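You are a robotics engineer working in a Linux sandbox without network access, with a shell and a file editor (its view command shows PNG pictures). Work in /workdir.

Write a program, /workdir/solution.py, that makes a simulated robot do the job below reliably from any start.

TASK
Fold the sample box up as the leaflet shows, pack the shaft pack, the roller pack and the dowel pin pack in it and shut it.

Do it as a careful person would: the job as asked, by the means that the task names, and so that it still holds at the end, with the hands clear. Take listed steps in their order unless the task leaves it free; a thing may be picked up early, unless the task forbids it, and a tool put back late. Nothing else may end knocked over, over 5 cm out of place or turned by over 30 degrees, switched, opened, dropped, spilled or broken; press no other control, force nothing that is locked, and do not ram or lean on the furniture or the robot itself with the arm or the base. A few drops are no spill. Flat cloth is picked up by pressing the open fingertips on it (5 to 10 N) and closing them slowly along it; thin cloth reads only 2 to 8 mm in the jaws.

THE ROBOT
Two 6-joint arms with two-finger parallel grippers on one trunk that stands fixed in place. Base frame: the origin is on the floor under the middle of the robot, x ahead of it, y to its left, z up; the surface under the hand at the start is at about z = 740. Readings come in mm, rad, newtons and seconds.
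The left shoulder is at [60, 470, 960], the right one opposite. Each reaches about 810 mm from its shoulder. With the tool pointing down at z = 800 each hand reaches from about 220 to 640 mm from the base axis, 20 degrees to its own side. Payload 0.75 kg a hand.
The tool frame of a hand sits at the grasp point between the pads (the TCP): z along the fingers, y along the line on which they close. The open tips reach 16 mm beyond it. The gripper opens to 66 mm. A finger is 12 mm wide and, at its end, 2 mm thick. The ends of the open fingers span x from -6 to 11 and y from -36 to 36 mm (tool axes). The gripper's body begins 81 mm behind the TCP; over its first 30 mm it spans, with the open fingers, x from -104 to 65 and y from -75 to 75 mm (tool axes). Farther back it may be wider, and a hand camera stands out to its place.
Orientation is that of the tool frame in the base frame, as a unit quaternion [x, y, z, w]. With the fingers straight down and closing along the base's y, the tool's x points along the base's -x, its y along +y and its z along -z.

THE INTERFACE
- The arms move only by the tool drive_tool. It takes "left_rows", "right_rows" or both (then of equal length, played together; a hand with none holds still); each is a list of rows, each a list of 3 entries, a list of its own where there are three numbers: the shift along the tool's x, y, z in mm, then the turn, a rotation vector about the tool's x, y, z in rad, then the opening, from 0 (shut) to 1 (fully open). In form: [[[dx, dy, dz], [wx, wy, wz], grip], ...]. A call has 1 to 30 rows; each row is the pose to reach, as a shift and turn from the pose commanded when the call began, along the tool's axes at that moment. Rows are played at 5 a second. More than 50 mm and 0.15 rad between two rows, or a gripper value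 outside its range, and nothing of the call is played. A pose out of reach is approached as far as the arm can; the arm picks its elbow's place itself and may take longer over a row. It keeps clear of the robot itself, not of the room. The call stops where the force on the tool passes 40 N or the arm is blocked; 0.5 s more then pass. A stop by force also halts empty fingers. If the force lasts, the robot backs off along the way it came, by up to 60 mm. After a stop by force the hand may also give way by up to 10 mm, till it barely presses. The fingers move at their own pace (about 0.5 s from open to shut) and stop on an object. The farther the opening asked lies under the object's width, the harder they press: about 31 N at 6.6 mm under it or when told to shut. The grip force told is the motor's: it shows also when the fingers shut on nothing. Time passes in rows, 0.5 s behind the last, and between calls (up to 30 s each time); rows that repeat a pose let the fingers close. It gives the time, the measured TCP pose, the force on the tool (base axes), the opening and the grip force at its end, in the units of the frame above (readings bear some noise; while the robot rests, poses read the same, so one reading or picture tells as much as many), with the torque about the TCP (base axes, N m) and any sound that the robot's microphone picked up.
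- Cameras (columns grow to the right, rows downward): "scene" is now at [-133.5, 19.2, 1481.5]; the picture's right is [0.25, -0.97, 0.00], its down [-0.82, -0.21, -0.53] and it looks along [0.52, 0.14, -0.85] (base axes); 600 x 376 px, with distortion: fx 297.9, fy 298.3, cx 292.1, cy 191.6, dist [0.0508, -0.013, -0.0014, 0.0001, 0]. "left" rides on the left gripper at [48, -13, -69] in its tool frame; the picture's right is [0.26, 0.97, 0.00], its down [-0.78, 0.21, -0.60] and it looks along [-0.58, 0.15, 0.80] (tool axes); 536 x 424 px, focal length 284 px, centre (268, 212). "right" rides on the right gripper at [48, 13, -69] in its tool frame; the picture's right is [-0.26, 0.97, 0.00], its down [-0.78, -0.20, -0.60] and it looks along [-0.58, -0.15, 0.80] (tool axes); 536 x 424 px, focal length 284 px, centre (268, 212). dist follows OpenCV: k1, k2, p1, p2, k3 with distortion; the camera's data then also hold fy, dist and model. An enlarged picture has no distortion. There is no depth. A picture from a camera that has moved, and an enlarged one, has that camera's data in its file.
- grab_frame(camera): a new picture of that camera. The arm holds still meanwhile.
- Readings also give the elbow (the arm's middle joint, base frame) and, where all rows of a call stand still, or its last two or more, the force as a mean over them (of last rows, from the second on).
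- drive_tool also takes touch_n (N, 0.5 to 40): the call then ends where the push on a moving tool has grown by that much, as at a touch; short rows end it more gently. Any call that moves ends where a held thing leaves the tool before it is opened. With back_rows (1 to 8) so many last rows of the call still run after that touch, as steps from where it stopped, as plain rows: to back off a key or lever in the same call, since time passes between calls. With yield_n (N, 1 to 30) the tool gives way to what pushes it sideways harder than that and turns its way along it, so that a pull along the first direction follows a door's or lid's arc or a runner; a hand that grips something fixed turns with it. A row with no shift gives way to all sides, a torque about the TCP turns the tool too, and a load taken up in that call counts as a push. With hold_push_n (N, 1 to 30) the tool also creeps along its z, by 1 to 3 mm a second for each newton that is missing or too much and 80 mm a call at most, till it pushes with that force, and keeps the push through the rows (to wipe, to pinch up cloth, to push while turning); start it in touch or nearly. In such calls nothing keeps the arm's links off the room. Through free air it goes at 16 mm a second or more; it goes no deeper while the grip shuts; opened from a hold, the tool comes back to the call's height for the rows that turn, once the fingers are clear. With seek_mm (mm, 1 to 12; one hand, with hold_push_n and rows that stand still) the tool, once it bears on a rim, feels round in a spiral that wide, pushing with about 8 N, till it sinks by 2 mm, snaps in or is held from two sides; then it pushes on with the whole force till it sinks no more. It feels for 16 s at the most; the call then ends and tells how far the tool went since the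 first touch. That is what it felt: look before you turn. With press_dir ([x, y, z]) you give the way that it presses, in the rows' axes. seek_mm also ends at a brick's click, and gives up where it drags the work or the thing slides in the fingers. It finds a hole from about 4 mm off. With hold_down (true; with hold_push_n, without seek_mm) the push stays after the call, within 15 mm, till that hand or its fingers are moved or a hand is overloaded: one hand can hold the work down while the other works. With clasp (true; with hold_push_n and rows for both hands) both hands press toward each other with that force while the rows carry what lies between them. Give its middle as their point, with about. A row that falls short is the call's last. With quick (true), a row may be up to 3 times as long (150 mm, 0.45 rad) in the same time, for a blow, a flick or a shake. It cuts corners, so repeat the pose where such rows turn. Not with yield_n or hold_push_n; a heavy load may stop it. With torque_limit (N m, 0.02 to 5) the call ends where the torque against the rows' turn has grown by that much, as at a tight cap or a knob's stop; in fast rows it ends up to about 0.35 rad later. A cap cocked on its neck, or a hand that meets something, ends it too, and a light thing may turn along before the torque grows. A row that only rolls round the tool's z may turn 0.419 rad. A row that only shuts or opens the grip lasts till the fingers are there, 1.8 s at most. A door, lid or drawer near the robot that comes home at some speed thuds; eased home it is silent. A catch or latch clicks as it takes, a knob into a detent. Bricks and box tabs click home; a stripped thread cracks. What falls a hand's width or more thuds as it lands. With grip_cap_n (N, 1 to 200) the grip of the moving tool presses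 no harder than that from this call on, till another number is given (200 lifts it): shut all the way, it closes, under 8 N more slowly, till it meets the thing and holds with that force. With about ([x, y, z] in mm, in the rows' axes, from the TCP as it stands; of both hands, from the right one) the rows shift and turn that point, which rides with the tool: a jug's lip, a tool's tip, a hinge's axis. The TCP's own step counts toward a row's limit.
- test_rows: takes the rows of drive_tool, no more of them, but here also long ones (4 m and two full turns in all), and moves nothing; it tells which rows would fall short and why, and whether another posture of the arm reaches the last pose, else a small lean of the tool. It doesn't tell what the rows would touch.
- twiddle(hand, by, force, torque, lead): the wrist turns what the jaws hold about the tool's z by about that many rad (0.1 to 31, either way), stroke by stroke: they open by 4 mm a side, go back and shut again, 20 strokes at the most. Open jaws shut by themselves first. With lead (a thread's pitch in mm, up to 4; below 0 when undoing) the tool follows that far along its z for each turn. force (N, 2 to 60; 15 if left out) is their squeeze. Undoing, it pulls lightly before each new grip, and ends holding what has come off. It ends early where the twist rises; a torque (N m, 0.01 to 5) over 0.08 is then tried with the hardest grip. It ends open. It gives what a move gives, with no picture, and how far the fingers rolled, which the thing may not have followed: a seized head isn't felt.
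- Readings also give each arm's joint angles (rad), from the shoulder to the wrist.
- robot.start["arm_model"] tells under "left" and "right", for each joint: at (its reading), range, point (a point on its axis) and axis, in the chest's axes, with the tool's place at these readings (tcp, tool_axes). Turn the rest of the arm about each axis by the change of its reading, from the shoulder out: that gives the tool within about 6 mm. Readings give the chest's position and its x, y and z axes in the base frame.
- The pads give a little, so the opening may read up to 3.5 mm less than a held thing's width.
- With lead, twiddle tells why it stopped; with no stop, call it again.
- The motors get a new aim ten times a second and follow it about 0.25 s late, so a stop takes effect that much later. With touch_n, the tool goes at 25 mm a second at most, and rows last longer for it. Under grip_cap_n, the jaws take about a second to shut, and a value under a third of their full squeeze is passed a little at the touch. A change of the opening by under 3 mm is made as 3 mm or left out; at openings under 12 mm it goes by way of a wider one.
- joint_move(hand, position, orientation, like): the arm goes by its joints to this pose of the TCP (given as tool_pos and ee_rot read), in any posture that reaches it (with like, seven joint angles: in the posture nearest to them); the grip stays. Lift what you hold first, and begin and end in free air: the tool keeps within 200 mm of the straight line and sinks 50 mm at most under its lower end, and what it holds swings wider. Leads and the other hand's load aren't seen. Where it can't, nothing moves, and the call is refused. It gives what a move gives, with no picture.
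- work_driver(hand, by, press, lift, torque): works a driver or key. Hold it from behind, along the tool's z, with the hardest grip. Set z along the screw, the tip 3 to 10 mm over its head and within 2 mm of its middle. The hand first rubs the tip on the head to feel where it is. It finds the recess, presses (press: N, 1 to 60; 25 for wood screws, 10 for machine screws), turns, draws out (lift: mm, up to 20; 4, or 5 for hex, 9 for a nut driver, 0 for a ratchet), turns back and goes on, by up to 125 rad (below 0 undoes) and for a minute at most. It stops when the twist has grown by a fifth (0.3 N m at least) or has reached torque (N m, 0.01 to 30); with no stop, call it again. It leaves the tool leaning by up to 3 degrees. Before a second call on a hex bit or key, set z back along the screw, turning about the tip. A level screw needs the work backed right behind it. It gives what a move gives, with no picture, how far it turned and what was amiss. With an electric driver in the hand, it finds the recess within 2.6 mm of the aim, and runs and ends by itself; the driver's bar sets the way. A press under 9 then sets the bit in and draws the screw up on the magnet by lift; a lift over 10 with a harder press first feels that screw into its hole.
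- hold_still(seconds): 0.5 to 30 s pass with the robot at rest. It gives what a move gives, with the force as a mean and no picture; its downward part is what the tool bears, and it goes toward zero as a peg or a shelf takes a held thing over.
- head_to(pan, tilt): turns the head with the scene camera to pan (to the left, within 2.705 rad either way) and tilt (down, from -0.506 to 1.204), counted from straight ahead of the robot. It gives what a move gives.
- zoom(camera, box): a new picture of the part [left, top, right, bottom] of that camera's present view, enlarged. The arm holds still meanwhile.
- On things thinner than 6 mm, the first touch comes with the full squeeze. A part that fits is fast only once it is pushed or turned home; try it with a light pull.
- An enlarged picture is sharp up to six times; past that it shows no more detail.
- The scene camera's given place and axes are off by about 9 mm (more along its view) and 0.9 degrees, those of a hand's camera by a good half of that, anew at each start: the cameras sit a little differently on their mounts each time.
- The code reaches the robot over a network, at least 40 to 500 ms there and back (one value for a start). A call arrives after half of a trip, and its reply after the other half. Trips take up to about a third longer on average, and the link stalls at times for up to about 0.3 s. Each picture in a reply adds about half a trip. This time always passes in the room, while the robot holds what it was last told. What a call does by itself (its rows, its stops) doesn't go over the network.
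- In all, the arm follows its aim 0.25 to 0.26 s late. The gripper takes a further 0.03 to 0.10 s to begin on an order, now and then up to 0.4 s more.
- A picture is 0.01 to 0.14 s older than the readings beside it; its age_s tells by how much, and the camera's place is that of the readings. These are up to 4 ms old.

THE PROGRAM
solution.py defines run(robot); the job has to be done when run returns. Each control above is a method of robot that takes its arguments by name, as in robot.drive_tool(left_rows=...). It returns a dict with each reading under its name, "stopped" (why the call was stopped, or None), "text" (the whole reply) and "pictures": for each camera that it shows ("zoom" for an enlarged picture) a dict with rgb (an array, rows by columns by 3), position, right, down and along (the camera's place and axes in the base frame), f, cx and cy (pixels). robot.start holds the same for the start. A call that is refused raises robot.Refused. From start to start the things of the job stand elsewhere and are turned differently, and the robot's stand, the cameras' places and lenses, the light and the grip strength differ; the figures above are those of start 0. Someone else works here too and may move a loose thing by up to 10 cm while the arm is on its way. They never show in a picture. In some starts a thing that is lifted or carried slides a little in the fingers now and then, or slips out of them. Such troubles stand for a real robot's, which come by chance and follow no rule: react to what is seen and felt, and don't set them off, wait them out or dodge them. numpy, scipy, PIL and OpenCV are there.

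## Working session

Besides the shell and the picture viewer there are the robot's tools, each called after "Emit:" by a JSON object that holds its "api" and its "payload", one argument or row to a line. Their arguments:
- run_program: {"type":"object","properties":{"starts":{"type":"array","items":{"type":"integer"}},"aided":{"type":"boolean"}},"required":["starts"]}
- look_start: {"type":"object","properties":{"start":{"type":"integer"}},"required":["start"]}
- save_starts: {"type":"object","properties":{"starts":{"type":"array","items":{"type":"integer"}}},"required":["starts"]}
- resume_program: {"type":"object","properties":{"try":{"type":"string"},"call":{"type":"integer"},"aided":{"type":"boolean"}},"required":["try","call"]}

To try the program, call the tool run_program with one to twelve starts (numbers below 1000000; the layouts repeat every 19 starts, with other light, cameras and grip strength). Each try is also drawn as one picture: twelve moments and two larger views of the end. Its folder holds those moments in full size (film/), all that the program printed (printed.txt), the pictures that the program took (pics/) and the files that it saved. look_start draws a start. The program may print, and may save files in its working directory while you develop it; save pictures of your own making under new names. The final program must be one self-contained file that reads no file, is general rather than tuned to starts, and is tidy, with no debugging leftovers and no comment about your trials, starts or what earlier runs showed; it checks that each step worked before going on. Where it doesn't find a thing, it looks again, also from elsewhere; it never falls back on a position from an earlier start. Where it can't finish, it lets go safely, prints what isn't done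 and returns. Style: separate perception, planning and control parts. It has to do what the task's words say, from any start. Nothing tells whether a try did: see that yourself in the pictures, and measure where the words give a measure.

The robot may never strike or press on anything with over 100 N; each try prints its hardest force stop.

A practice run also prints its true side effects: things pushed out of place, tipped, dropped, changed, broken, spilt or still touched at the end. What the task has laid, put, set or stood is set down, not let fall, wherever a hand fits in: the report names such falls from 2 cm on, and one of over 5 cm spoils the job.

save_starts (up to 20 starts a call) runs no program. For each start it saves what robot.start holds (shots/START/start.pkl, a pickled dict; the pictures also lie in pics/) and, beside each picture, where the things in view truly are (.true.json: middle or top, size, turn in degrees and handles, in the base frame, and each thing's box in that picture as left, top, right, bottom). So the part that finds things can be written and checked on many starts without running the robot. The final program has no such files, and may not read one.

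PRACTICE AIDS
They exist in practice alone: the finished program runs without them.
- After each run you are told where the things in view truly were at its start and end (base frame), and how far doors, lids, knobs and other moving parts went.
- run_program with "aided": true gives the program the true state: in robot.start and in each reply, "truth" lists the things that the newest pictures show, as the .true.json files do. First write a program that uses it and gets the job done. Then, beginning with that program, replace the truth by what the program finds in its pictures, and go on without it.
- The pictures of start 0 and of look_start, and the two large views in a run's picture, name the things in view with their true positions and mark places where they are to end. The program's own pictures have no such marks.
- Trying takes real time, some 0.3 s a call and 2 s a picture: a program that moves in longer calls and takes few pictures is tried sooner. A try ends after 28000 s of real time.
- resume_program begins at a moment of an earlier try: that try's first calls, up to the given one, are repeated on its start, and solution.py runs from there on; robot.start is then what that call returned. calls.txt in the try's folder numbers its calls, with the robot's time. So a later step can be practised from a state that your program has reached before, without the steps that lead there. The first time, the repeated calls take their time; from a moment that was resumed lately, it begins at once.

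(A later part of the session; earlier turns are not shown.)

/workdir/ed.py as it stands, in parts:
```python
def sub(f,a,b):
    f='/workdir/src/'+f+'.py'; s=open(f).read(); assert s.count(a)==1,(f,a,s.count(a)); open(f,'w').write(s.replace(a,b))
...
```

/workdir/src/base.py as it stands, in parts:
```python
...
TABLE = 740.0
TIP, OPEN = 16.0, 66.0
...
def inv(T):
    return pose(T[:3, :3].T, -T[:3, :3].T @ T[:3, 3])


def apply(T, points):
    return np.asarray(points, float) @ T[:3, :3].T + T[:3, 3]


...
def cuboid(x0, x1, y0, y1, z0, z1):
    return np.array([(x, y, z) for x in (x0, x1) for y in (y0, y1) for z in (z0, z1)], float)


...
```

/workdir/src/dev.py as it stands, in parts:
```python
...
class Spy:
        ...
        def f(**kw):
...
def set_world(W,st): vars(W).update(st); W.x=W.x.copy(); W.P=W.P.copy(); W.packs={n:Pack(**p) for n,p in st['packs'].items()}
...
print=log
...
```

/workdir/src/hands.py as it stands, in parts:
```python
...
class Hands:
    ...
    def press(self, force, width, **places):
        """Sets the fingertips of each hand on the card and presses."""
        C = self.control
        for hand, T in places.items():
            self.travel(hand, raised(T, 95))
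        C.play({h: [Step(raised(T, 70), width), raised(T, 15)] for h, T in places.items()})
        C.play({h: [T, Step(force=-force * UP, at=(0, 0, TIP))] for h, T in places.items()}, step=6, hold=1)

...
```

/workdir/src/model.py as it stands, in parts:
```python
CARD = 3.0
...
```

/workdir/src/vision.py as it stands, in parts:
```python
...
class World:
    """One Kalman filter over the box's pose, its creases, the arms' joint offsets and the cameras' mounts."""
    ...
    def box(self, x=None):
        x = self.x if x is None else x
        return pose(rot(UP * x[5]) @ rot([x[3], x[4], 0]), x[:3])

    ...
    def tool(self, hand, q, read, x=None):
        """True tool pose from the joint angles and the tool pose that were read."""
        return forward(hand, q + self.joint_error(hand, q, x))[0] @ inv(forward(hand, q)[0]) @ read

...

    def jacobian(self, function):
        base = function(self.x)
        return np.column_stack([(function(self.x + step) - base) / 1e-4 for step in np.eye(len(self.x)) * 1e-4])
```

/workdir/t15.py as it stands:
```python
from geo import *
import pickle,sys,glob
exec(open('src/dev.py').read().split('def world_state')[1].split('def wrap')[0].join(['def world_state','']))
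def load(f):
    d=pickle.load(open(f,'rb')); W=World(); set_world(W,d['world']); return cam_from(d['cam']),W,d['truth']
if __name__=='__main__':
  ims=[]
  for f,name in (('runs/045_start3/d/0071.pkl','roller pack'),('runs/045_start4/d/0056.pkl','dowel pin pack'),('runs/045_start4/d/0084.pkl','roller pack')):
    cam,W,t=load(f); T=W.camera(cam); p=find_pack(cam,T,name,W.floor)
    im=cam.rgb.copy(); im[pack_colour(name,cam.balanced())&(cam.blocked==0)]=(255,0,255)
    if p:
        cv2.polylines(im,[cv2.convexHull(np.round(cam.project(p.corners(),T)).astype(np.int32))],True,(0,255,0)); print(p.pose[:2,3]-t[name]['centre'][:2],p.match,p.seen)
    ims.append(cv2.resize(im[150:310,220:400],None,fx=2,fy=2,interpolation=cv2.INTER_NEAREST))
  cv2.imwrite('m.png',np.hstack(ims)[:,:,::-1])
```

```bash
cd /workdir && X=zzz W=150 ./mv_ 57 21 "lift_edge inner 11 #255" "withdraw" 40 | sed 's/(the readings.*//;s/the force on the tool passed its limit//'; X=zzz W=150 ./mv_ 57 21 "curl_front #337" "#352" 40| sed 's/(the readings.*//;s/the force on the tool passed its limit//'; X=zzz W=150 ./mv_ 57 21 "roll_front #397" "scene" 40| sed 's/(the readings.*//;s/the force on the tool passed its limit//'; python3 - <<'E'
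import pickle,numpy as np
np.set_printoptions(suppress=True,precision=1,linewidth=200)
for s in (20,21,22,23):
    st=pickle.load(open(f'runs/057_start{s}/ck_fold_ears.pkl','rb')); x=st['world']['x']
    for h,k in (('l',12),('r',25)): print(s,h,np.degrees(x[k:k+6]),x[k+6:k+9],np.degrees(x[k+9:k+13]))
    print('  hold left reading',st['arms']['left']['force'])
E
```

```text
> lift_edge inner 11 #255 t=431
 .257 1708 r tip=[-0.2 -172.3 18.1] d=[-0.2 -0.3 3.7] f=[3.6 3.7 -8.2] w=65.9
 .258 1709 r tip=[0.4 -172.7 6.7] d=[0.4 -0.7 4.3] f=[2.2 2.5 -31.8] w=65.9
 EXTRA 259 ['stopped in row 3 (right hand):  at 40 N 
 .260 1710 r tip=[0.7 -167.6 6.7] d=[0.4 -1.8 4.1] f=[-1.1 4. -25.5] w=45.4
 .260 1710 r tip=[0.7 -167.6 6.7] d=[0.4 -1.8 4.1] f=[-1.1 4. -25.5] w=45.4
 .261 1712 r tip=[-7. -153.4 17.2] d=[-7.7 9.9 -0.3] f=[-0.8 1.1 -22.1] w=30.2
 .262 1714 r tip=[4.3 -147.7 135.8] d=[3.5 0.9 18.1] f=[-3.9 -3.9 -7.2] w=65.9
 #264 t=450 2077 right s=0.79 n=102 z=19 [406. 18.5 -1.2] err=[6. -1.5 -0.2] sideR=85 earBR=77~3/86 earFR=91~5/86 sideL=83 earBL=84~5/87 earFL=84~5
> lift_edge inner 12 #264 t=450
 .266 1708 r tip=[-1. -171.1 12.5] d=[-1. 0.9 -1.9] f=[-1. -1.4 2.1] w=65.9
 .267 1708 r tip=[-0.5 -172.3 11.5] d=[-0.5 -0.3 -2.9] f=[-2.1 -2.7 4.1] w=65.9
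 .268 1709 r tip=[0.5 -172.8 6.5] d=[0.5 -0.8 4.1] f=[2.1 2.7 -32.1] w=65.9
 .269 1710 r tip=[0.3 -165.5 6.7] d=[-0.2 0.4 4.1] f=[2.5 7.7 -32.2] w=50.8
 EXTRA 270 ['stopped in row 12 (right hand):  at 42 N 
 EXTRA 271 ['stopped in row 6 (right hand):  at 40 N 
 .271 1712 r tip=[2. -157.3 23.5] d=[0. 0. 0.] f=[-1.3 -1.5 -3.] w=47.0
 .271 1712 r tip=[2. -157.3 23.5] d=[0. 0. 0.] f=[-1.3 -1.5 -3.] w=47.0
Trying again, since stopped in row 6 (right hand):  at 40 N 
> withdraw #271 t=466
> curl_front #337 t=579
 .339 1762 r tip=[-0.5 -174.5 37.6] d=[-0.5 -2. 1.7] f=[2.1 2.1 0.2] w=65.9
 .340 1762 r tip=[-0.8 -174.7 36.] d=[-0.8 -2.2 0.1] f=[-0.1 0.4 0.7] w=65.9
 .341 1762 r tip=[-0.3 -174.1 35.1] d=[-0.3 -1.6 -0.9] f=[0. 0.9 1.5] w=65.9
 .342 1762 r tip=[-1.6 -173.1 24.9] d=[-1.6 -0.7 4.] f=[5.4 4.7 -8.4] w=65.9
 .343 1762 r tip=[-0. -173.1 24.9] d=[-0. -0.6 4.] f=[10. 9.1 -18.2] w=65.3
 EXTRA 344 ['stopped in row 2 (right hand):  at 43 N 
 .345 1762 r tip=[-0.4 -173. 25.] d=[-0.4 -0.5 4.1] f=[4.5 4.2 -8.] w=65.6
 .345 1762 r tip=[-0.4 -173. 25.] d=[-0.4 -0.5 4.1] f=[4.5 4.2 -8.] w=65.6
 .346 1762 r tip=[-0.4 -173. 24.9] d=[-0.4 -0.5 4.] f=[8.8 8.2 -15.7] w=65.3
 EXTRA 347 ['stopped in row 3 (right hand):  at 43 N 
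 .348 1762 r tip=[1.6 -99.5 91.9] d=[1.6 -6.4 -4.2] f=[-1.4 0.7 5.] w=65.9
 .348 1762 r tip=[1.6 -99.5 91.9] d=[1.6 -6.4 -4.2] f=[-1.4 0.7 5.] w=65.9
 .349 1763 r tip=[-2. -183.7 75.5] d=[-2. -0.1 -0.7] f=[-2. -2.1 4.3] w=65.9
 .350 1613 r tip=[-1.2 -184.2 102.6] d=[-1.2 -0.6 -2.4] f=[-1. -1. 3.2] w=65.9
 #352 t=604 2135 scene s=0.93 n=234 z=10 [405.4 23.5 0.8] err=[5.4 -1.5 -0.2] front=10 top=6~5/1 inner=22~4/28 sideR=85 earBR=79/85 earFR=92~5/86 side
> roll_front #397 t=674
 .399 1781 r tip=[31. -179.5 49.3] d=[1. -0.5 0.2] f=[-1.6 -1.3 3.6] w=65.9
 EXTRA 400 ['stopped in row 2 (right hand):  at 40 N 
 .401 1782 r tip=[33.2 -139. 28.5] d=[3.2 -10. 4.5] f=[7.9 9.4 -11.6] w=65.6
 .401 1782 r tip=[33.2 -139. 28.5] d=[3.2 -10. 4.5] f=[7.9 9.4 -11.6] w=65.6
 EXTRA 402 ['stopped in row 2 (right hand):  at 43 N 
 .403 1783 r tip=[36.3 -136.2 28.8] d=[6.3 -7.3 4.8] f=[5.2 6.6 -9.4] w=65.6
 .403 1783 r tip=[36.3 -136.2 28.8] d=[6.3 -7.3 4.8] f=[5.2 6.6 -9.4] w=65.6
 .404 1783 r tip=[36.7 -136.1 28.7] d=[6.7 -7.1 4.6] f=[9.6 12.6 -17.9] w=65.3
 EXTRA 405 ['stopped in row 2 (right hand):  at 40 N 
 .406 1783 r tip=[37.3 -134.9 28.9] d=[7.3 -5.9 4.8] f=[-0.3 1.8 -5.1] w=65.1
 .406 1783 r tip=[37.3 -134.9 28.9] d=[7.3 -5.9 4.8] f=[-0.3 1.8 -5.1] w=65.1
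 .407 1784 r tip=[28.3 -75.6 18.9] d=[-1.7 -0.3 -0.8] f=[-3.7 -3.8 6.2] w=44.6
 .408 1785 r tip=[26.6 -78.4 12.6] d=[-3.4 1.6 -0.9] f=[-2.4 -3.1 5.3] w=44.3
 .409 1792 r tip=[30.9 -65.3 108.] d=[0.9 -5.3 -8.5] f=[0.2 1.2 4.5] w=65.9
 #411 t=701 2135 scene s=0.91 n=224 z=70 [414.4 19.2 0.9] err=[5.4 -1.8 -0.1] front=16 top=32~4/10 inner=68~4/85 sideR=85 earBR=79/85 earFR=93~5/86 si
20 l [ 0.6  0.4 -0.6 -0.7  1.  -2.2] [6.4 1.3 3.1] [ 0.2  0.1  0.1 -0.4]
20 r [ 0.   0.2 -0.2 -0.8  1.8  2.7] [-1.6  1.3  4. ] [ 0.4 -0.3 -0.1  0.2]
  hold left reading [-1.8  1.  23.8]
21 l [ 1.2  0.6 -0.8 -3.7 -1.  -0.2] [ 2.5 -1.3 -6.3] [ 0.4  0.3  0.2 -0. ]
21 r [-0.5 -0.4 -0.6  1.6 -0.8  0.8] [-0.4 -3.7 -1.5] [-0.   0.1  0.1 -0.2]
  hold left reading [-1.   2.2 25.4]
22 l [ 0.4 -0.2  0.3  1.4 -1.5  1.9] [ 5.5 -3.1 -6.1] [0.5 0.2 0.  0. ]
22 r [ 0.  -0.2 -0.1 -2.2  2.7 -1.2] [ 2.7 -1.2 -9. ] [0.3 0.3 0.1 0. ]
  hold left reading [ 0.1  2.  23.9]
23 l [-0.6  0.2 -0.3  0.9  2.9  0.5] [ 0.7  0.4 -1.8] [ 0.7  0.   0.  -0.1]
23 r [ 0.3 -0.   0.1  0.1  0.8 -1.2] [ -0.9   7.6 -11.4] [0.1 0.2 0.1 0.2]
  hold left reading [-1.9  1.2 21.9]
```

```bash
cd /workdir && grep -n "C.play({h: \[T, Step(force\|C.go(hand, T, Step(force=-LIFT" runs/057_start20/solution.py | cut -c1-60; for s in 20 21 22 23; do echo "# $s"; awk '/^> /{op=$2" "($2=="drag"?"":$3($2=="hold"?$4:""))} /press:1655|drag:1677|lift_edge:1709|hold:1654/{gsub(/\[ */,"[");match($0,/d=\[[^]]*\]/);d=substr($0,RSTART+3,RLENGTH-4);n=split(d,a," ");match($0,/tip=\[[^]]*\]/);t=substr($0,RSTART+5,RLENGTH-6);split(t,b," "); if(b[3]+0<13) o[$3]=o[$3] sprintf("%s:%s ",op,a[n])} END{for(h in o) print h, o[h]}' runs/057_start$s/log.txt | sed 's/lift_edge /L./g;s/hold /H./g;s/drag /d/g' | cut -c1-420; done
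```

```text
1649:        C.play({h: [T, Step(force=-force * UP, at=(0, 0
1709:        C.go(hand, T, Step(force=-LIFT_PRESS * UP, at=f
# 20
l d:-0.9 d:-0.5 d:-0.8 L.sideR:-0.6 L.sideR:-0.9 d:-1.6 d:-1.3 L.sideL:-0. L.sideL:-0.2 d:-1. H.baseback:2. 
r d:0.9 d:1.6 H.basefront:1.7 d:1. d:0.5 H.basefront:1.2 d:0.4 H.basefront:1.1 L.inner:-1. L.inner:-0.7 
# 21
l L.sideR:-0.6 L.sideR:-0.7 d:-1.2 d:-0.9 L.sideL:0. H.baseback:2. d:-0.7 H.baseback:2.1 H.baseback:2.1 d:-1.3 H.baseback:1.9 d:-1.2 H.baseback:1.8 d:-1.1 H.baseback:1.9 H.baseback:2. d:-1.2 H.baseback:1.9 H.baseback:2. 
r H.basefront:5.1 d:3.6 d:4.3 L.inner:4.3 L.inner:4.1 d:5.9 L.inner:4.3 L.inner:3.9 d:6. d:6.1 d:6. d:6.4 
# 22
l d:0.1 L.sideR:0.4 L.sideL:0. d:0. H.baseback:1.5 d:-0.1 H.baseback:1.6 L.flap:0.1 L.wingR:0.2 L.wingL:0.2 
r d:1.6 H.basefront:2.3 H.basefront:2.1 d:1.9 H.basefront:3.9 d:3. L.inner:1.3 L.inner:1.2 H.tray#366:2.8 H.backwall:4.6 
# 23
l d:0.1 d:0.1 L.sideR:-0.1 L.sideL:-0.2 d:-0.5 d:-0.1 H.baseback:1.2 d:-0.2 H.baseback:1.7 L.flap:-1.3 L.wingR:-0.6 L.wingL:-0.4 
r d:3. H.basefront:2.6 H.basefront:2.8 d:1.5 d:1. H.basefront:1.8 d:0.9 L.inner:-0.2 L.inner:-0.4 H.tray#390:0.6 H.backwall:1.9 
```

```bash
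cd /workdir && for rs in "57 22" "57 23" "49 0" "49 3" "49 5" "49 10"; do set -- $rs; echo "# $rs $(grep -B1 '^> roll_front' runs/0$1_start$2/log.txt | head -1 | grep -o 'err=.*' | sed 's/  */ /g' | cut -c1-170)"; X=zzz W=150 ./mv_ $1 $2 "> roll_front" "click, click" 60 | awk '/ r tip/&&/w=(1[0-9]|[0-9]|2[0-9])\./ || (/ l tip/&&/ (5[0-9]|6[0-4])\.[0-9]?\] d/) || /click/' | cut -c1-100; done
```

```text
# 57 22 err=[-2.6 -5.3 -0.4] front=7 top=16~6/10 inner=84~12 sideR=86 earBR=81/86 earFR=80/84 sideL=85 earBL=92~5/86 earFL=84~5
 .342 1784 r tip=[34.1 -73.6 26.8] d=[4.1 1.7 7.1] f=[-0.7 -0.5 -5.] w=16.8
 .343 1785 r tip=[34.1 -77.2 24.2] d=[4.1 2.8 10.7] f=[-1.5 -1.2 -4.6] w=9.4
 .344 1798 r tip=[34. -77.4 23.8] d=[4. 2.6 10.3] f=[-2.1 -1.8 -3.5] w=9.4
 .354 1808 l tip=[-72. -78.7 58.7] d=[-0. 0.6 1.7] f=[-0.4 0.8 -11.1] w=0.0
 EXTRA 355 [('heard', 'click, click')]
# 57 23 err=[-5.3 1.2 0.2] front=8 top=15~6/10 inner=84~12 sideR=85 earBR=80/85 earFR=81/85 sideL=85 earBL=92~5/86 earFL=88~5/85
 .357 1784 r tip=[34.7 -73.5 25.6] d=[4.7 1.8 5.9] f=[-3.4 -2.9 -1.6] w=16.4
 .358 1785 r tip=[34.4 -76.3 23.8] d=[4.4 3.7 10.3] f=[-0.4 -0.2 -6.6] w=10.1
 .359 1798 r tip=[34.4 -76.9 23.4] d=[4.4 3.1 9.9] f=[-0.3 -0.1 -6.2] w=9.4
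 .369 1808 l tip=[-72.1 -77.8 59.8] d=[-0.1 1.2 2.8] f=[-0.4 0.6 -11.9] w=0.0
 .370 1811 l tip=[-72.5 -77.4 59.] d=[-0.5 1.7 2.] f=[0.1 -0.2 -24.3] w=0.0
 .370 1811 r tip=[34.5 -77.4 23.6] d=[4.5 2.6 10.1] f=[-0.3 -0.1 -6.2] w=8.8
 .371 1811 l tip=[-72.5 -76.9 58.7] d=[-0.5 2.1 1.6] f=[0.3 -0.7 -24.7] w=0.0
 .371 1811 r tip=[34.5 -77.4 23.6] d=[4.5 2.6 10.1] f=[-0.3 -0.1 -6.2] w=11.9
 .372 1811 l tip=[-72.3 -76.9 58.6] d=[-0.3 2.2 1.6] f=[0.5 -0.7 -32.2] w=0.0
 .372 1811 r tip=[34.5 -77.4 23.6] d=[4.5 2.6 10.1] f=[-0.3 -0.1 -6.2] w=11.9
 .374 1815 r tip=[34.4 -77.2 23.6] d=[4.4 2.8 10.1] f=[-0.3 -0.1 -6.2] w=8.0
 .377 1808 l tip=[-72.5 -82.2 60.] d=[-0.5 -0.2 3.] f=[-0.5 1.5 -13.1] w=0.0
 .378 1811 l tip=[-72.8 -81.9 59.7] d=[-0.8 0.2 2.7] f=[0.1 0.3 -25.5] w=0.0
 .378 1811 r tip=[34.8 -77.6 23.6] d=[4.8 2.4 10.1] f=[-0.3 -0.1 -6.2] w=8.0
 EXTRA 379 [('heard', 'click, click')]
# 49 0 err=[-4.6 0.3 -0.6] front=9 top=6~8 inner=80~12/84 sideR=85/87 earBR=80~3/86 earFR=84~5 sideL=80 earBL=92~5/88 earFL=88~5/86
 .357 1743 r tip=[34.6 -70.8 31.] d=[4.6 4.5 11.3] f=[-0.5 -0.6 -7.4] w=21.2
 .358 1744 r tip=[34.6 -75. 28.] d=[4.6 5. 14.5] f=[-1.8 -1.8 -6.2] w=11.5
 .359 1749 r tip=[34.6 -75.9 26.7] d=[4.6 4.1 13.2] f=[-1.3 -1.1 -6.1] w=9.7
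 .368 1761 l tip=[-71.4 -74.7 58.] d=[0.6 1. 1.] f=[-0.1 -0.1 -12.] w=0.0
 .369 1764 l tip=[-71.6 -73.8 56.2] d=[0.4 2. -0.9] f=[-0.8 1.5 -22.9] w=0.0
 EXTRA 370 [('heard', 'click, click')]
# 49 3 err=[-0.9 -6.9 -1. ] front=8 top=6~8/9 inner=80~12/85 sideR=85 earBR=86~3 earFR=84~5 sideL=85~3 earBL=92~5/87 earFL=88~5
 .382 1743 r tip=[33.4 -73.4 26.4] d=[3.4 1.9 6.7] f=[-0.3 0.1 -5.3] w=17.3
 .383 1744 r tip=[33.6 -77.3 23.3] d=[3.6 2.7 9.8] f=[-0.8 -0.6 -5.3] w=8.3
 .384 1749 r tip=[33.5 -77.5 21.3] d=[3.5 2.5 7.8] f=[-1.9 -1.8 -2.5] w=9.0
 .391 1761 l tip=[-72.9 -75.4 58.] d=[-0.9 0.8 0.9] f=[0.8 -1.4 -12.8] w=0.0
 EXTRA 392 [('heard', 'click, click')]
# 49 5 err=[ 4.5 -4.9 -0.2] front=9 top=8~6 inner=84~8 sideR=83 earBR=78~3/85 earFR=88~5/83 sideL=85~3 earBL=87~5/85 earFL=88~5
 .379 1743 r tip=[34.6 -72.1 28.8] d=[4.6 3.2 9.1] f=[-2.6 -1.7 -4.7] w=18.7
 .380 1744 r tip=[35. -76.9 25.1] d=[5. 3.1 11.6] f=[-0.6 -0.4 -6.7] w=9.4
 .381 1749 r tip=[33.5 -77.3 20.5] d=[3.5 2.7 7.] f=[-1.5 -1.1 -3.9] w=9.6
 .390 1761 l tip=[-72.4 -77.4 61.8] d=[-0.4 -1.4 4.8] f=[0.5 -0.9 -15.7] w=0.0
 EXTRA 391 [('heard', 'click, click')]
# 49 10 err=[-3.9 -2.9 -0.7] front=8 top=6~8/10 inner=80~12/85 sideR=85 earBR=82~3/85 earFR=88~5/84 sideL=81/83 earBL=83~5 earFL=88~5/85
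 .270 1743 r tip=[34.1 -71.2 28.2] d=[4.1 4.1 8.5] f=[-2.8 -3. -2.7] w=18.6
 .271 1744 r tip=[34.1 -75.1 25.5] d=[4.1 4.9 12.] f=[-1.2 -1.4 -6.] w=10.4
 .272 1749 r tip=[34.1 -75.5 25.] d=[4.1 4.5 11.5] f=[-1.2 -1.4 -6.] w=9.9
```

```bash
cd /workdir && for s in 20 21 22 23; do echo -n "$s: "; awk '/^> lift_edge/{p=$3;q=$4} /^  #.* lift:/{m="0";for(i=1;i<=NF;i++) if(index($i,p"=")==1) m=$i; printf "%s(%s) %s | ",p,q,m}' runs/057_start$s/log.txt; echo; done; X=zzz W=150 ./mv_ 49 10 "> roll_front" "click, click" 60 | tail -12; for s in 22 23; do grep -B4 -A4 "NOT THERE" runs/057_start$s/log.txt | grep -v "^   \." | cut -c1-150; done
```

```text
20: sideR(11) sideR=2 | sideR(12) sideR=17 | sideL(11) sideL=12 | sideL(12) sideL=26 | inner(11) inner=7/12 | inner(12) inner=15/20 | 
21: sideR(11) sideR=3/5 | sideR(12) sideR=16/18 | sideL(11) sideL=18 | inner(11) 0 | inner(11) inner=10~9/20 | 
22: sideR(11) sideR=16 | sideL(11) sideL=16 | inner(11) inner=9/13 | inner(12) inner=17/22 | flap(11) flap=21 | wingR(11) wingR=19~3/22 | wingL(11) wingL=23~2/21 | 
23: sideR(11) sideR=16 | sideL(11) sideL=16 | inner(11) inner=4~2/8 | inner(12) inner=12~2/17 | flap(11) flap=18 | wingR(11) wingR=19~3/22 | wingL(11) wingL=23~2 | 
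 .308 1634 r tip=[-2.4 -140.2 4.4] d=[-2.4 -0.2 -0.9] f=[-0.5 -0.7 -2.8] w=65.8
 .309 1640 l tip=[-0.7 191.3 2.5] d=[-2.8 1.7 -0.5] f=[1.1 0.1 -2.5] w=66.1
 .309 1640 r tip=[-13.4 -136.7 5.4] d=[-16. 3.7 0.1] f=[11.9 6.8 -13.6] w=61.8
 .310 1642 l tip=[2.6 189.8 2.5] d=[0.5 0.3 -0.5] f=[1.4 -0.4 -3.1] w=66.1
 EXTRA 311 ['stopped in row 2 (right hand): the force on the tool passed its limit at 40 N (the readings are from after the stop); the commanded pose 
 .312 1642 r tip=[4.8 -144.1 7.5] d=[2.2 -3.7 2.2] f=[0.5 0.4 -6.8] w=65.8
 .312 1642 r tip=[4.8 -144.1 7.5] d=[2.2 -3.7 2.2] f=[0.5 0.4 -6.8] w=65.8
 .313 1642 r tip=[1.7 -140.9 7.1] d=[-0.9 -0.5 1.8] f=[-1. -0.7 -5.3] w=65.8
 .314 1644 l tip=[-1.7 188.1 110.8] d=[-4. -1.6 5.8] f=[-0.3 1.4 -0.8] w=66.1
 .314 1644 r tip=[1.4 -140.4 114.8] d=[-0.2 0.6 7.6] f=[-1.3 -1.3 -2.1] w=65.8
 #316 t=494 1972 scene s=0.88 n=170 z=3 [402.2 -1.1 1.5] err=[-2.8 -2.1 -0.5] front=49/52 top=30 inner=81 sideR=83 earBR=80~3/84 earFR=88~5 sideL=81 e
 #317 t=494 1973 right s=0.92 n=55 z=2 [402. -0.9 1.5] err=[-3. -1.9 -0.5] front=49/52 top=30 inner=81 sideR=83 earBR=79~3/84 earFR=88~5 sideL=81 earB
  #63 roller pack right [ 337.1 -214.2  740.   174.6] m=0.96 seen=0.73 h=28.0 err=[-4.9 -3.2 -0.4] z=754.0
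  NOT THERE roller pack
  #66 roller pack right [ 339.  -214.5  740.   174.4] m=0.97 seen=1.00 h=28.0 err=[-3.  -3.5 -0.6] z=754.0
  #504 shaft pack right [ 577.8 -266.1  740.   179.4] m=0.96 seen=1.00 h=24.0 err=[-3.2  1.9  0.4] z=752.0
  NOT THERE shaft pack
  #507 shaft pack right [ 577.  -266.2  740.   179.4] m=0.97 seen=1.00 h=24.0 err=[-4.   1.8  0.4] z=752.0
  #509 t=876 pack:2170 right s=0.88 n=90 z=3 [403.8 -82.3   0.9] err=[-6.2  1.7 -0.1] front=90 top=79 inner=101 back=27 lid=-2~2 flap=59 sideR=89 earB
  #511 shaft pack right [ 577.3 -266.1  740.   179.5] m=0.97 seen=1.00 h=24.0 err=[-3.7  1.9  0.5] z=752.0
```

```bash
cd /workdir && for s in 22 23; do grep -v "^   \." runs/057_start$s/log.txt | grep -B3 "NOT THERE" | cut -c1-120; done; X=zzz W=110 ./mv_ 49 10 "> roll_front" "scene" 60 | sed -n '6,22p'; for r in 049_start0 049_start3 049_start5 049_start10 054_start*; do for d in runs/$r; do echo -n "$d: "; awk '/^> lift_edge/{p=$3;q=$4} /^  #.* lift:/{m="0";for(i=1;i<=NF;i++) if(index($i,p"=")==1) m=$i; printf "%s(%s) %s | ",p,q,m}' $d/log.txt | cut -c1-300; echo; done; done; X=zzz W=110 ./mv_ 57 20 "lift_edge sideR 11" "push_over" 30 | grep -v "161[35]"
```

```text
  #55 dowel pin pack right [ 276.6 -285.4  740.     0.4] m=0.98 seen=1.00 h=20.0 err=[-3.4 -1.4 -0.6] z=750.0
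  #57 roller pack right [ 272.8 -151.9  740.   173.6] m=0.96 seen=1.00 h=28.0 err=[-3.2 -1.9 -0.4] z=754.0
  #63 roller pack right [ 337.1 -214.2  740.   174.6] m=0.96 seen=0.73 h=28.0 err=[-4.9 -3.2 -0.4] z=754.0
  NOT THERE roller pack
  #496 t=861 pack:2170 right s=0.89 n=91 z=4 [403.8 -82.4   0.9] err=[-6.2  1.6 -0.1] front=90 top=79 inner=101 back=27 
  #498 shaft pack right [ 517.3 -258.9  740.   179.7] m=0.97 seen=1.00 h=24.0 err=[-3.7  2.1  0.7] z=752.0
  #504 shaft pack right [ 577.8 -266.1  740.   179.4] m=0.96 seen=1.00 h=24.0 err=[-3.2  1.9  0.4] z=752.0
  NOT THERE shaft pack
 .269 1742 r tip=[32.5 -129.5 25.1] d=[2.5 -0.5 1.1] f=[5. 6.9 -6.9] w=65.5
 .270 1743 r tip=[34.1 -71.2 28.2] d=[4.1 4.1 8.5] f=[-2.8 -3. -2.7] w=18.6
 .271 1744 r tip=[34.1 -75.1 25.5] d=[4.1 4.9 12.] f=[-1.2 -1.4 -6.] w=10.4
 .272 1749 r tip=[34.1 -75.5 25.] d=[4.1 4.5 11.5] f=[-1.2 -1.4 -6.] w=9.9
 -> True
> seat_front #272 t=436
 .273 1570 l tip=[0. 51.5 103.8] d=[-0.2 0.5 -1.2] f=[-3.6 3.8 2.7] w=1.4
 .275 1572 l tip=[-28.5 166.7 103.8] d=[-2.2 2.7 -0.9] f=[2. -1.7 -0.4] w=66.1
 .277 1759 l tip=[-73.6 -73.7 67.8] d=[-1.6 0.7 -0.2] f=[0.5 -0.7 0.4] w=0.0
 .278 1760 l tip=[-71.8 -75. 68.1] d=[0.2 -0.6 0.1] f=[1.2 -1.8 -0.9] w=0.0
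 .279 1761 l tip=[-75.7 -65.2 38.6] d=[-3.7 9.2 -18.4] f=[-1.1 1.6 0.1] w=0.0
 .280 1764 l tip=[-75.7 -65.1 38.6] d=[-3.7 9.3 -18.4] f=[-1.3 2. -12.] w=0.0
 .281 1764 l tip=[-75.6 -65. 38.6] d=[-3.6 9.4 -18.5] f=[-1.5 2.4 -19.7] w=0.0
 .282 1766 r tip=[47. -80.1 13.] d=[-3. -0.1 -0.5] f=[0.7 0.3 0.9] w=65.5
 .283 1767 l tip=[-71.7 13.2 74.2] d=[0.3 2.6 0.1] f=[0.1 -0.7 0.8] w=0.0
 .284 1570 l tip=[-71.9 12.5 106.] d=[0.1 1.9 1.] f=[0.5 -1.2 1.] w=0.0
 .286 1572 l tip=[-29.2 165.8 103.5] d=[-2.9 1.8 -1.1] f=[1.5 -1.2 1.] w=66.1
runs/049_start0: sideR(7) sideR=-1 | sideR(7) sideR=6 | sideR(9) sideR=17 | sideL(7) sideL=15 | inner(7) inner=10 | flap(7) flap=1 | flap(7) flap=4 | flap(9) flap=18 | wingR(7) wingR=5~2 | wingR(7) wingR=21~3/24 | wingL(7) wingL=7~3/0 | wingL(7) wingL=7~3/1 | wingL(9) wingL=19~2/16 | 

runs/049_start3: sideR(7) sideR=-1 | sideR(7) sideR=16 | sideL(7) sideL=-1 | sideL(7) sideL=-1 | sideL(9) sideL=-1 | sideL(5) sideL=0 | sideL(8) sideL=14 | inner(7) 0 | inner(7) 0 | inner(9) 0 | inner(5) inner=1 | inner(8) inner=12 | flap(7) flap=2 | flap(7) flap=2/0 | flap(9) flap=2 | flap(5) flap=3 | flap(8) flap=

runs/049_start5: sideR(7) sideR=-1 | sideR(7) sideR=-1 | sideR(9) sideR=2 | sideR(5) sideR=4 | sideR(8) sideR=17 | sideL(7) sideL=16 | inner(7) inner=11/13 | flap(7) flap=1 | flap(7) flap=4 | flap(9) flap=17 | wingR(7) wingR=3 | wingR(7) wingR=19~3/22 | wingL(7) wingL=7~3/1 | wingL(7) wingL=9~3/3 | wingL(9) wingL=11

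runs/049_start10: sideR(7) sideR=16 | sideL(7) sideL=15 | inner(7) inner=11/13 | flap(7) flap=20 | wingR(7) wingR=19~3 | wingL(7) wingL=5~3/0 | wingL(7) wingL=5~3/0 | wingL(9) wingL=20~2 | 

runs/054_start3: 
> lift_edge sideR 11 #137 t=183
 .139 1708 l tip=[119. 34. 15.2] d=[-1. -1. 0.8] f=[0.9 -0.4 -0.7] w=65.9
 .140 1708 l tip=[119.3 36.3 15.2] d=[-0.7 1.3 0.8] f=[3.9 -2.1 -5.5] w=65.9
 .141 1708 l tip=[119.4 36.3 15.2] d=[-0.6 1.3 0.8] f=[4. -2.2 -5.3] w=65.9
 .142 1708 l tip=[119.1 36.3 14.6] d=[-0.9 1.3 0.2] f=[4. -2.2 -4.4] w=65.9
 .143 1709 l tip=[120.3 34.8 1.9] d=[0.3 -0.2 -0.6] f=[-3. 1.8 -22.2] w=65.1
 .144 1710 l tip=[117.8 35. 2.] d=[-0.8 0.1 -0.5] f=[-6.2 0.7 -23.5] w=60.5
 .145 1712 l tip=[102.3 34.9 16.7] d=[-8.8 -0.2 -4.6] f=[1.7 -3.2 -26.6] w=45.6
 .146 1714 l tip=[95.4 33.5 121.3] d=[-1. -1.5 -0.2] f=[2.7 -1.3 -2.2] w=65.9
 #148 t=202 2077 left s=0.86 n=118 z=7 [402.8 167.9 1.1] err=[-3.2 -3.1 0.1] sideR=2
> lift_edge sideR 12 #148 t=202
 .150 1708 l tip=[119.3 34.4 14.] d=[-0.7 -0.6 -0.4] f=[1.6 -0.8 -2.8] w=65.9
 .151 1709 l tip=[118.7 34.7 1.5] d=[-1.3 -0.3 -0.9] f=[-0.7 0.7 -24.1] w=65.9
 .152 1710 l tip=[114.6 34.8 1.6] d=[-3. -0.1 -0.8] f=[-4.8 0.1 -24.6] w=61.0
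 .153 1712 l tip=[102.5 35.1 19.4] d=[-5.3 0.1 -2.] f=[-2.2 -1.3 -24.8] w=53.5
 .154 1714 l tip=[92.6 36.2 120.8] d=[-0.5 1.3 -0.8] f=[1.7 -1.4 -0.1] w=65.9
 #156 t=218 2077 left s=0.87 n=117 z=21 [390.1 168.8 1.1] err=[-1.9 -3.2 0.1] sideR=17
> hold base front #156 t=218
 .158 1654 r tip=[-2.1 -59.3 22.9] d=[-2.1 0.7 1.1] f=[1.1 1.4 -0.5] w=1.4
 .159 1654 r tip=[-2.2 -58.6 8.6] d=[-2.2 1.4 1.7] f=[-1.1 -2.2 -15.8] w=1.4
 #161 t=225 2067 left s=0.81 n=93 z=1 [389.3 169.4 1.] err=[-2.7 -3.6 0.] sideR=17
> push_over sideR 160.8695652173913 #161 t=225
```

```bash
cd /workdir && cat ed.py
python3 - <<'E'
from ed import *
sub('vision','''    def jacobian(self, function):''','''    def touch(self, hand, q, read, width):
        """Takes in that the fingertips stand on the flat card, unless they are too far from it for that."""
        tips = cuboid(-6, 9.5, -width / 2 - 1, width / 2 + 1, TIP, TIP)

        def height(x):
            return apply(self.tool(hand, q, read, x), tips)[:, 2:].min(0) - TABLE - CARD

        if abs(height(self.x)[0]) < 10:
            H = self.jacobian(height)
            K = self.P @ H.T / (H @ self.P @ H.T + 0.5)
            self.x, self.P = self.x - K @ height(self.x), self.P - K @ H @ self.P

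    def jacobian(self, function):''')
E
cat > t23.py <<'E'
from t15 import *
np.set_printoptions(suppress=True,precision=1,linewidth=200)
for s,tr in ((21,(405.5-6.1,7.3-.3)),):
  for ck,h in (('raise_sides','right'),('fold_ears','left')):
    st=pickle.load(open(f'runs/057_start{s}/ck_{ck}.pkl','rb')); W=World(); set_world(W,st['world']); a=st['arms'][h]
    tips=cuboid(-6,9.5,-2,2,TIP,TIP); f=lambda x: apply(W.tool(h,a['q'],a['read'],x),tips)[:,2:].min(0)-743
    g=lambda x: apply(inv(W.box(x))@W.tool(h,a['q'],a['read'],x),(0,0,TIP))
    for k in range(3):
        H=W.jacobian(g); print(s,h,f(W.x),np.sqrt(np.diag(H@W.P@H.T)),'tip in box',g(W.x),'box',W.x[:2],np.sqrt(np.diag(W.P))[:2],W.x[W.ARM[h]][6:9]); W.touch(h,a['q'],a['read'],2)
E
python3 t23.py
```

```text
def sub(f,a,b):
    f='/workdir/src/'+f+'.py'; s=open(f).read(); assert s.count(a)==1,(f,a,s.count(a)); open(f,'w').write(s.replace(a,b))
def cut(f,a,b,new):
    """replaces from the start of a up to the start of b (None: the end)"""
    f='/workdir/src/'+f+'.py'; s=open(f).read(); assert s.count(a)==1,(f,a,s.count(a)); i=s.index(a); j=len(s) if b is None else s.index(b,i+1); open(f,'w').write(s[:i]+new+s[j:])
21 right [3.7] [1.1 1.2 1.4] tip in box [ -3.2 -60.3  12.9] box [409.9   7.1] [1. 1.] [-0.4 -3.  -2.4]
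21 right [0.7] [1.1 1.1 0.6] tip in box [ -3.5 -61.4   9.9] box [409.9   7.1] [1. 1.] [-0.8 -1.5 -4.5]
21 right [0.4] [1.1 1.1 0.5] tip in box [ -3.5 -61.5   9.6] box [409.9   7.1] [1. 1.] [-0.8 -1.3 -4.8]
21 left [-0.5] [1.  0.9 1.5] tip in box [-3.  52.   8.4] box [411.5   9. ] [0.9 0.8] [ 2.5 -1.3 -6.3]
21 left [-0.1] [1.  0.8 0.6] tip in box [-2.9 51.9  8.8] box [411.5   9. ] [0.9 0.8] [ 2.4 -1.4 -6.1]
21 left [-0.] [1.  0.8 0.5] tip in box [-2.9 51.9  8.8] box [411.5   9. ] [0.9 0.8] [ 2.4 -1.5 -6.1]
```

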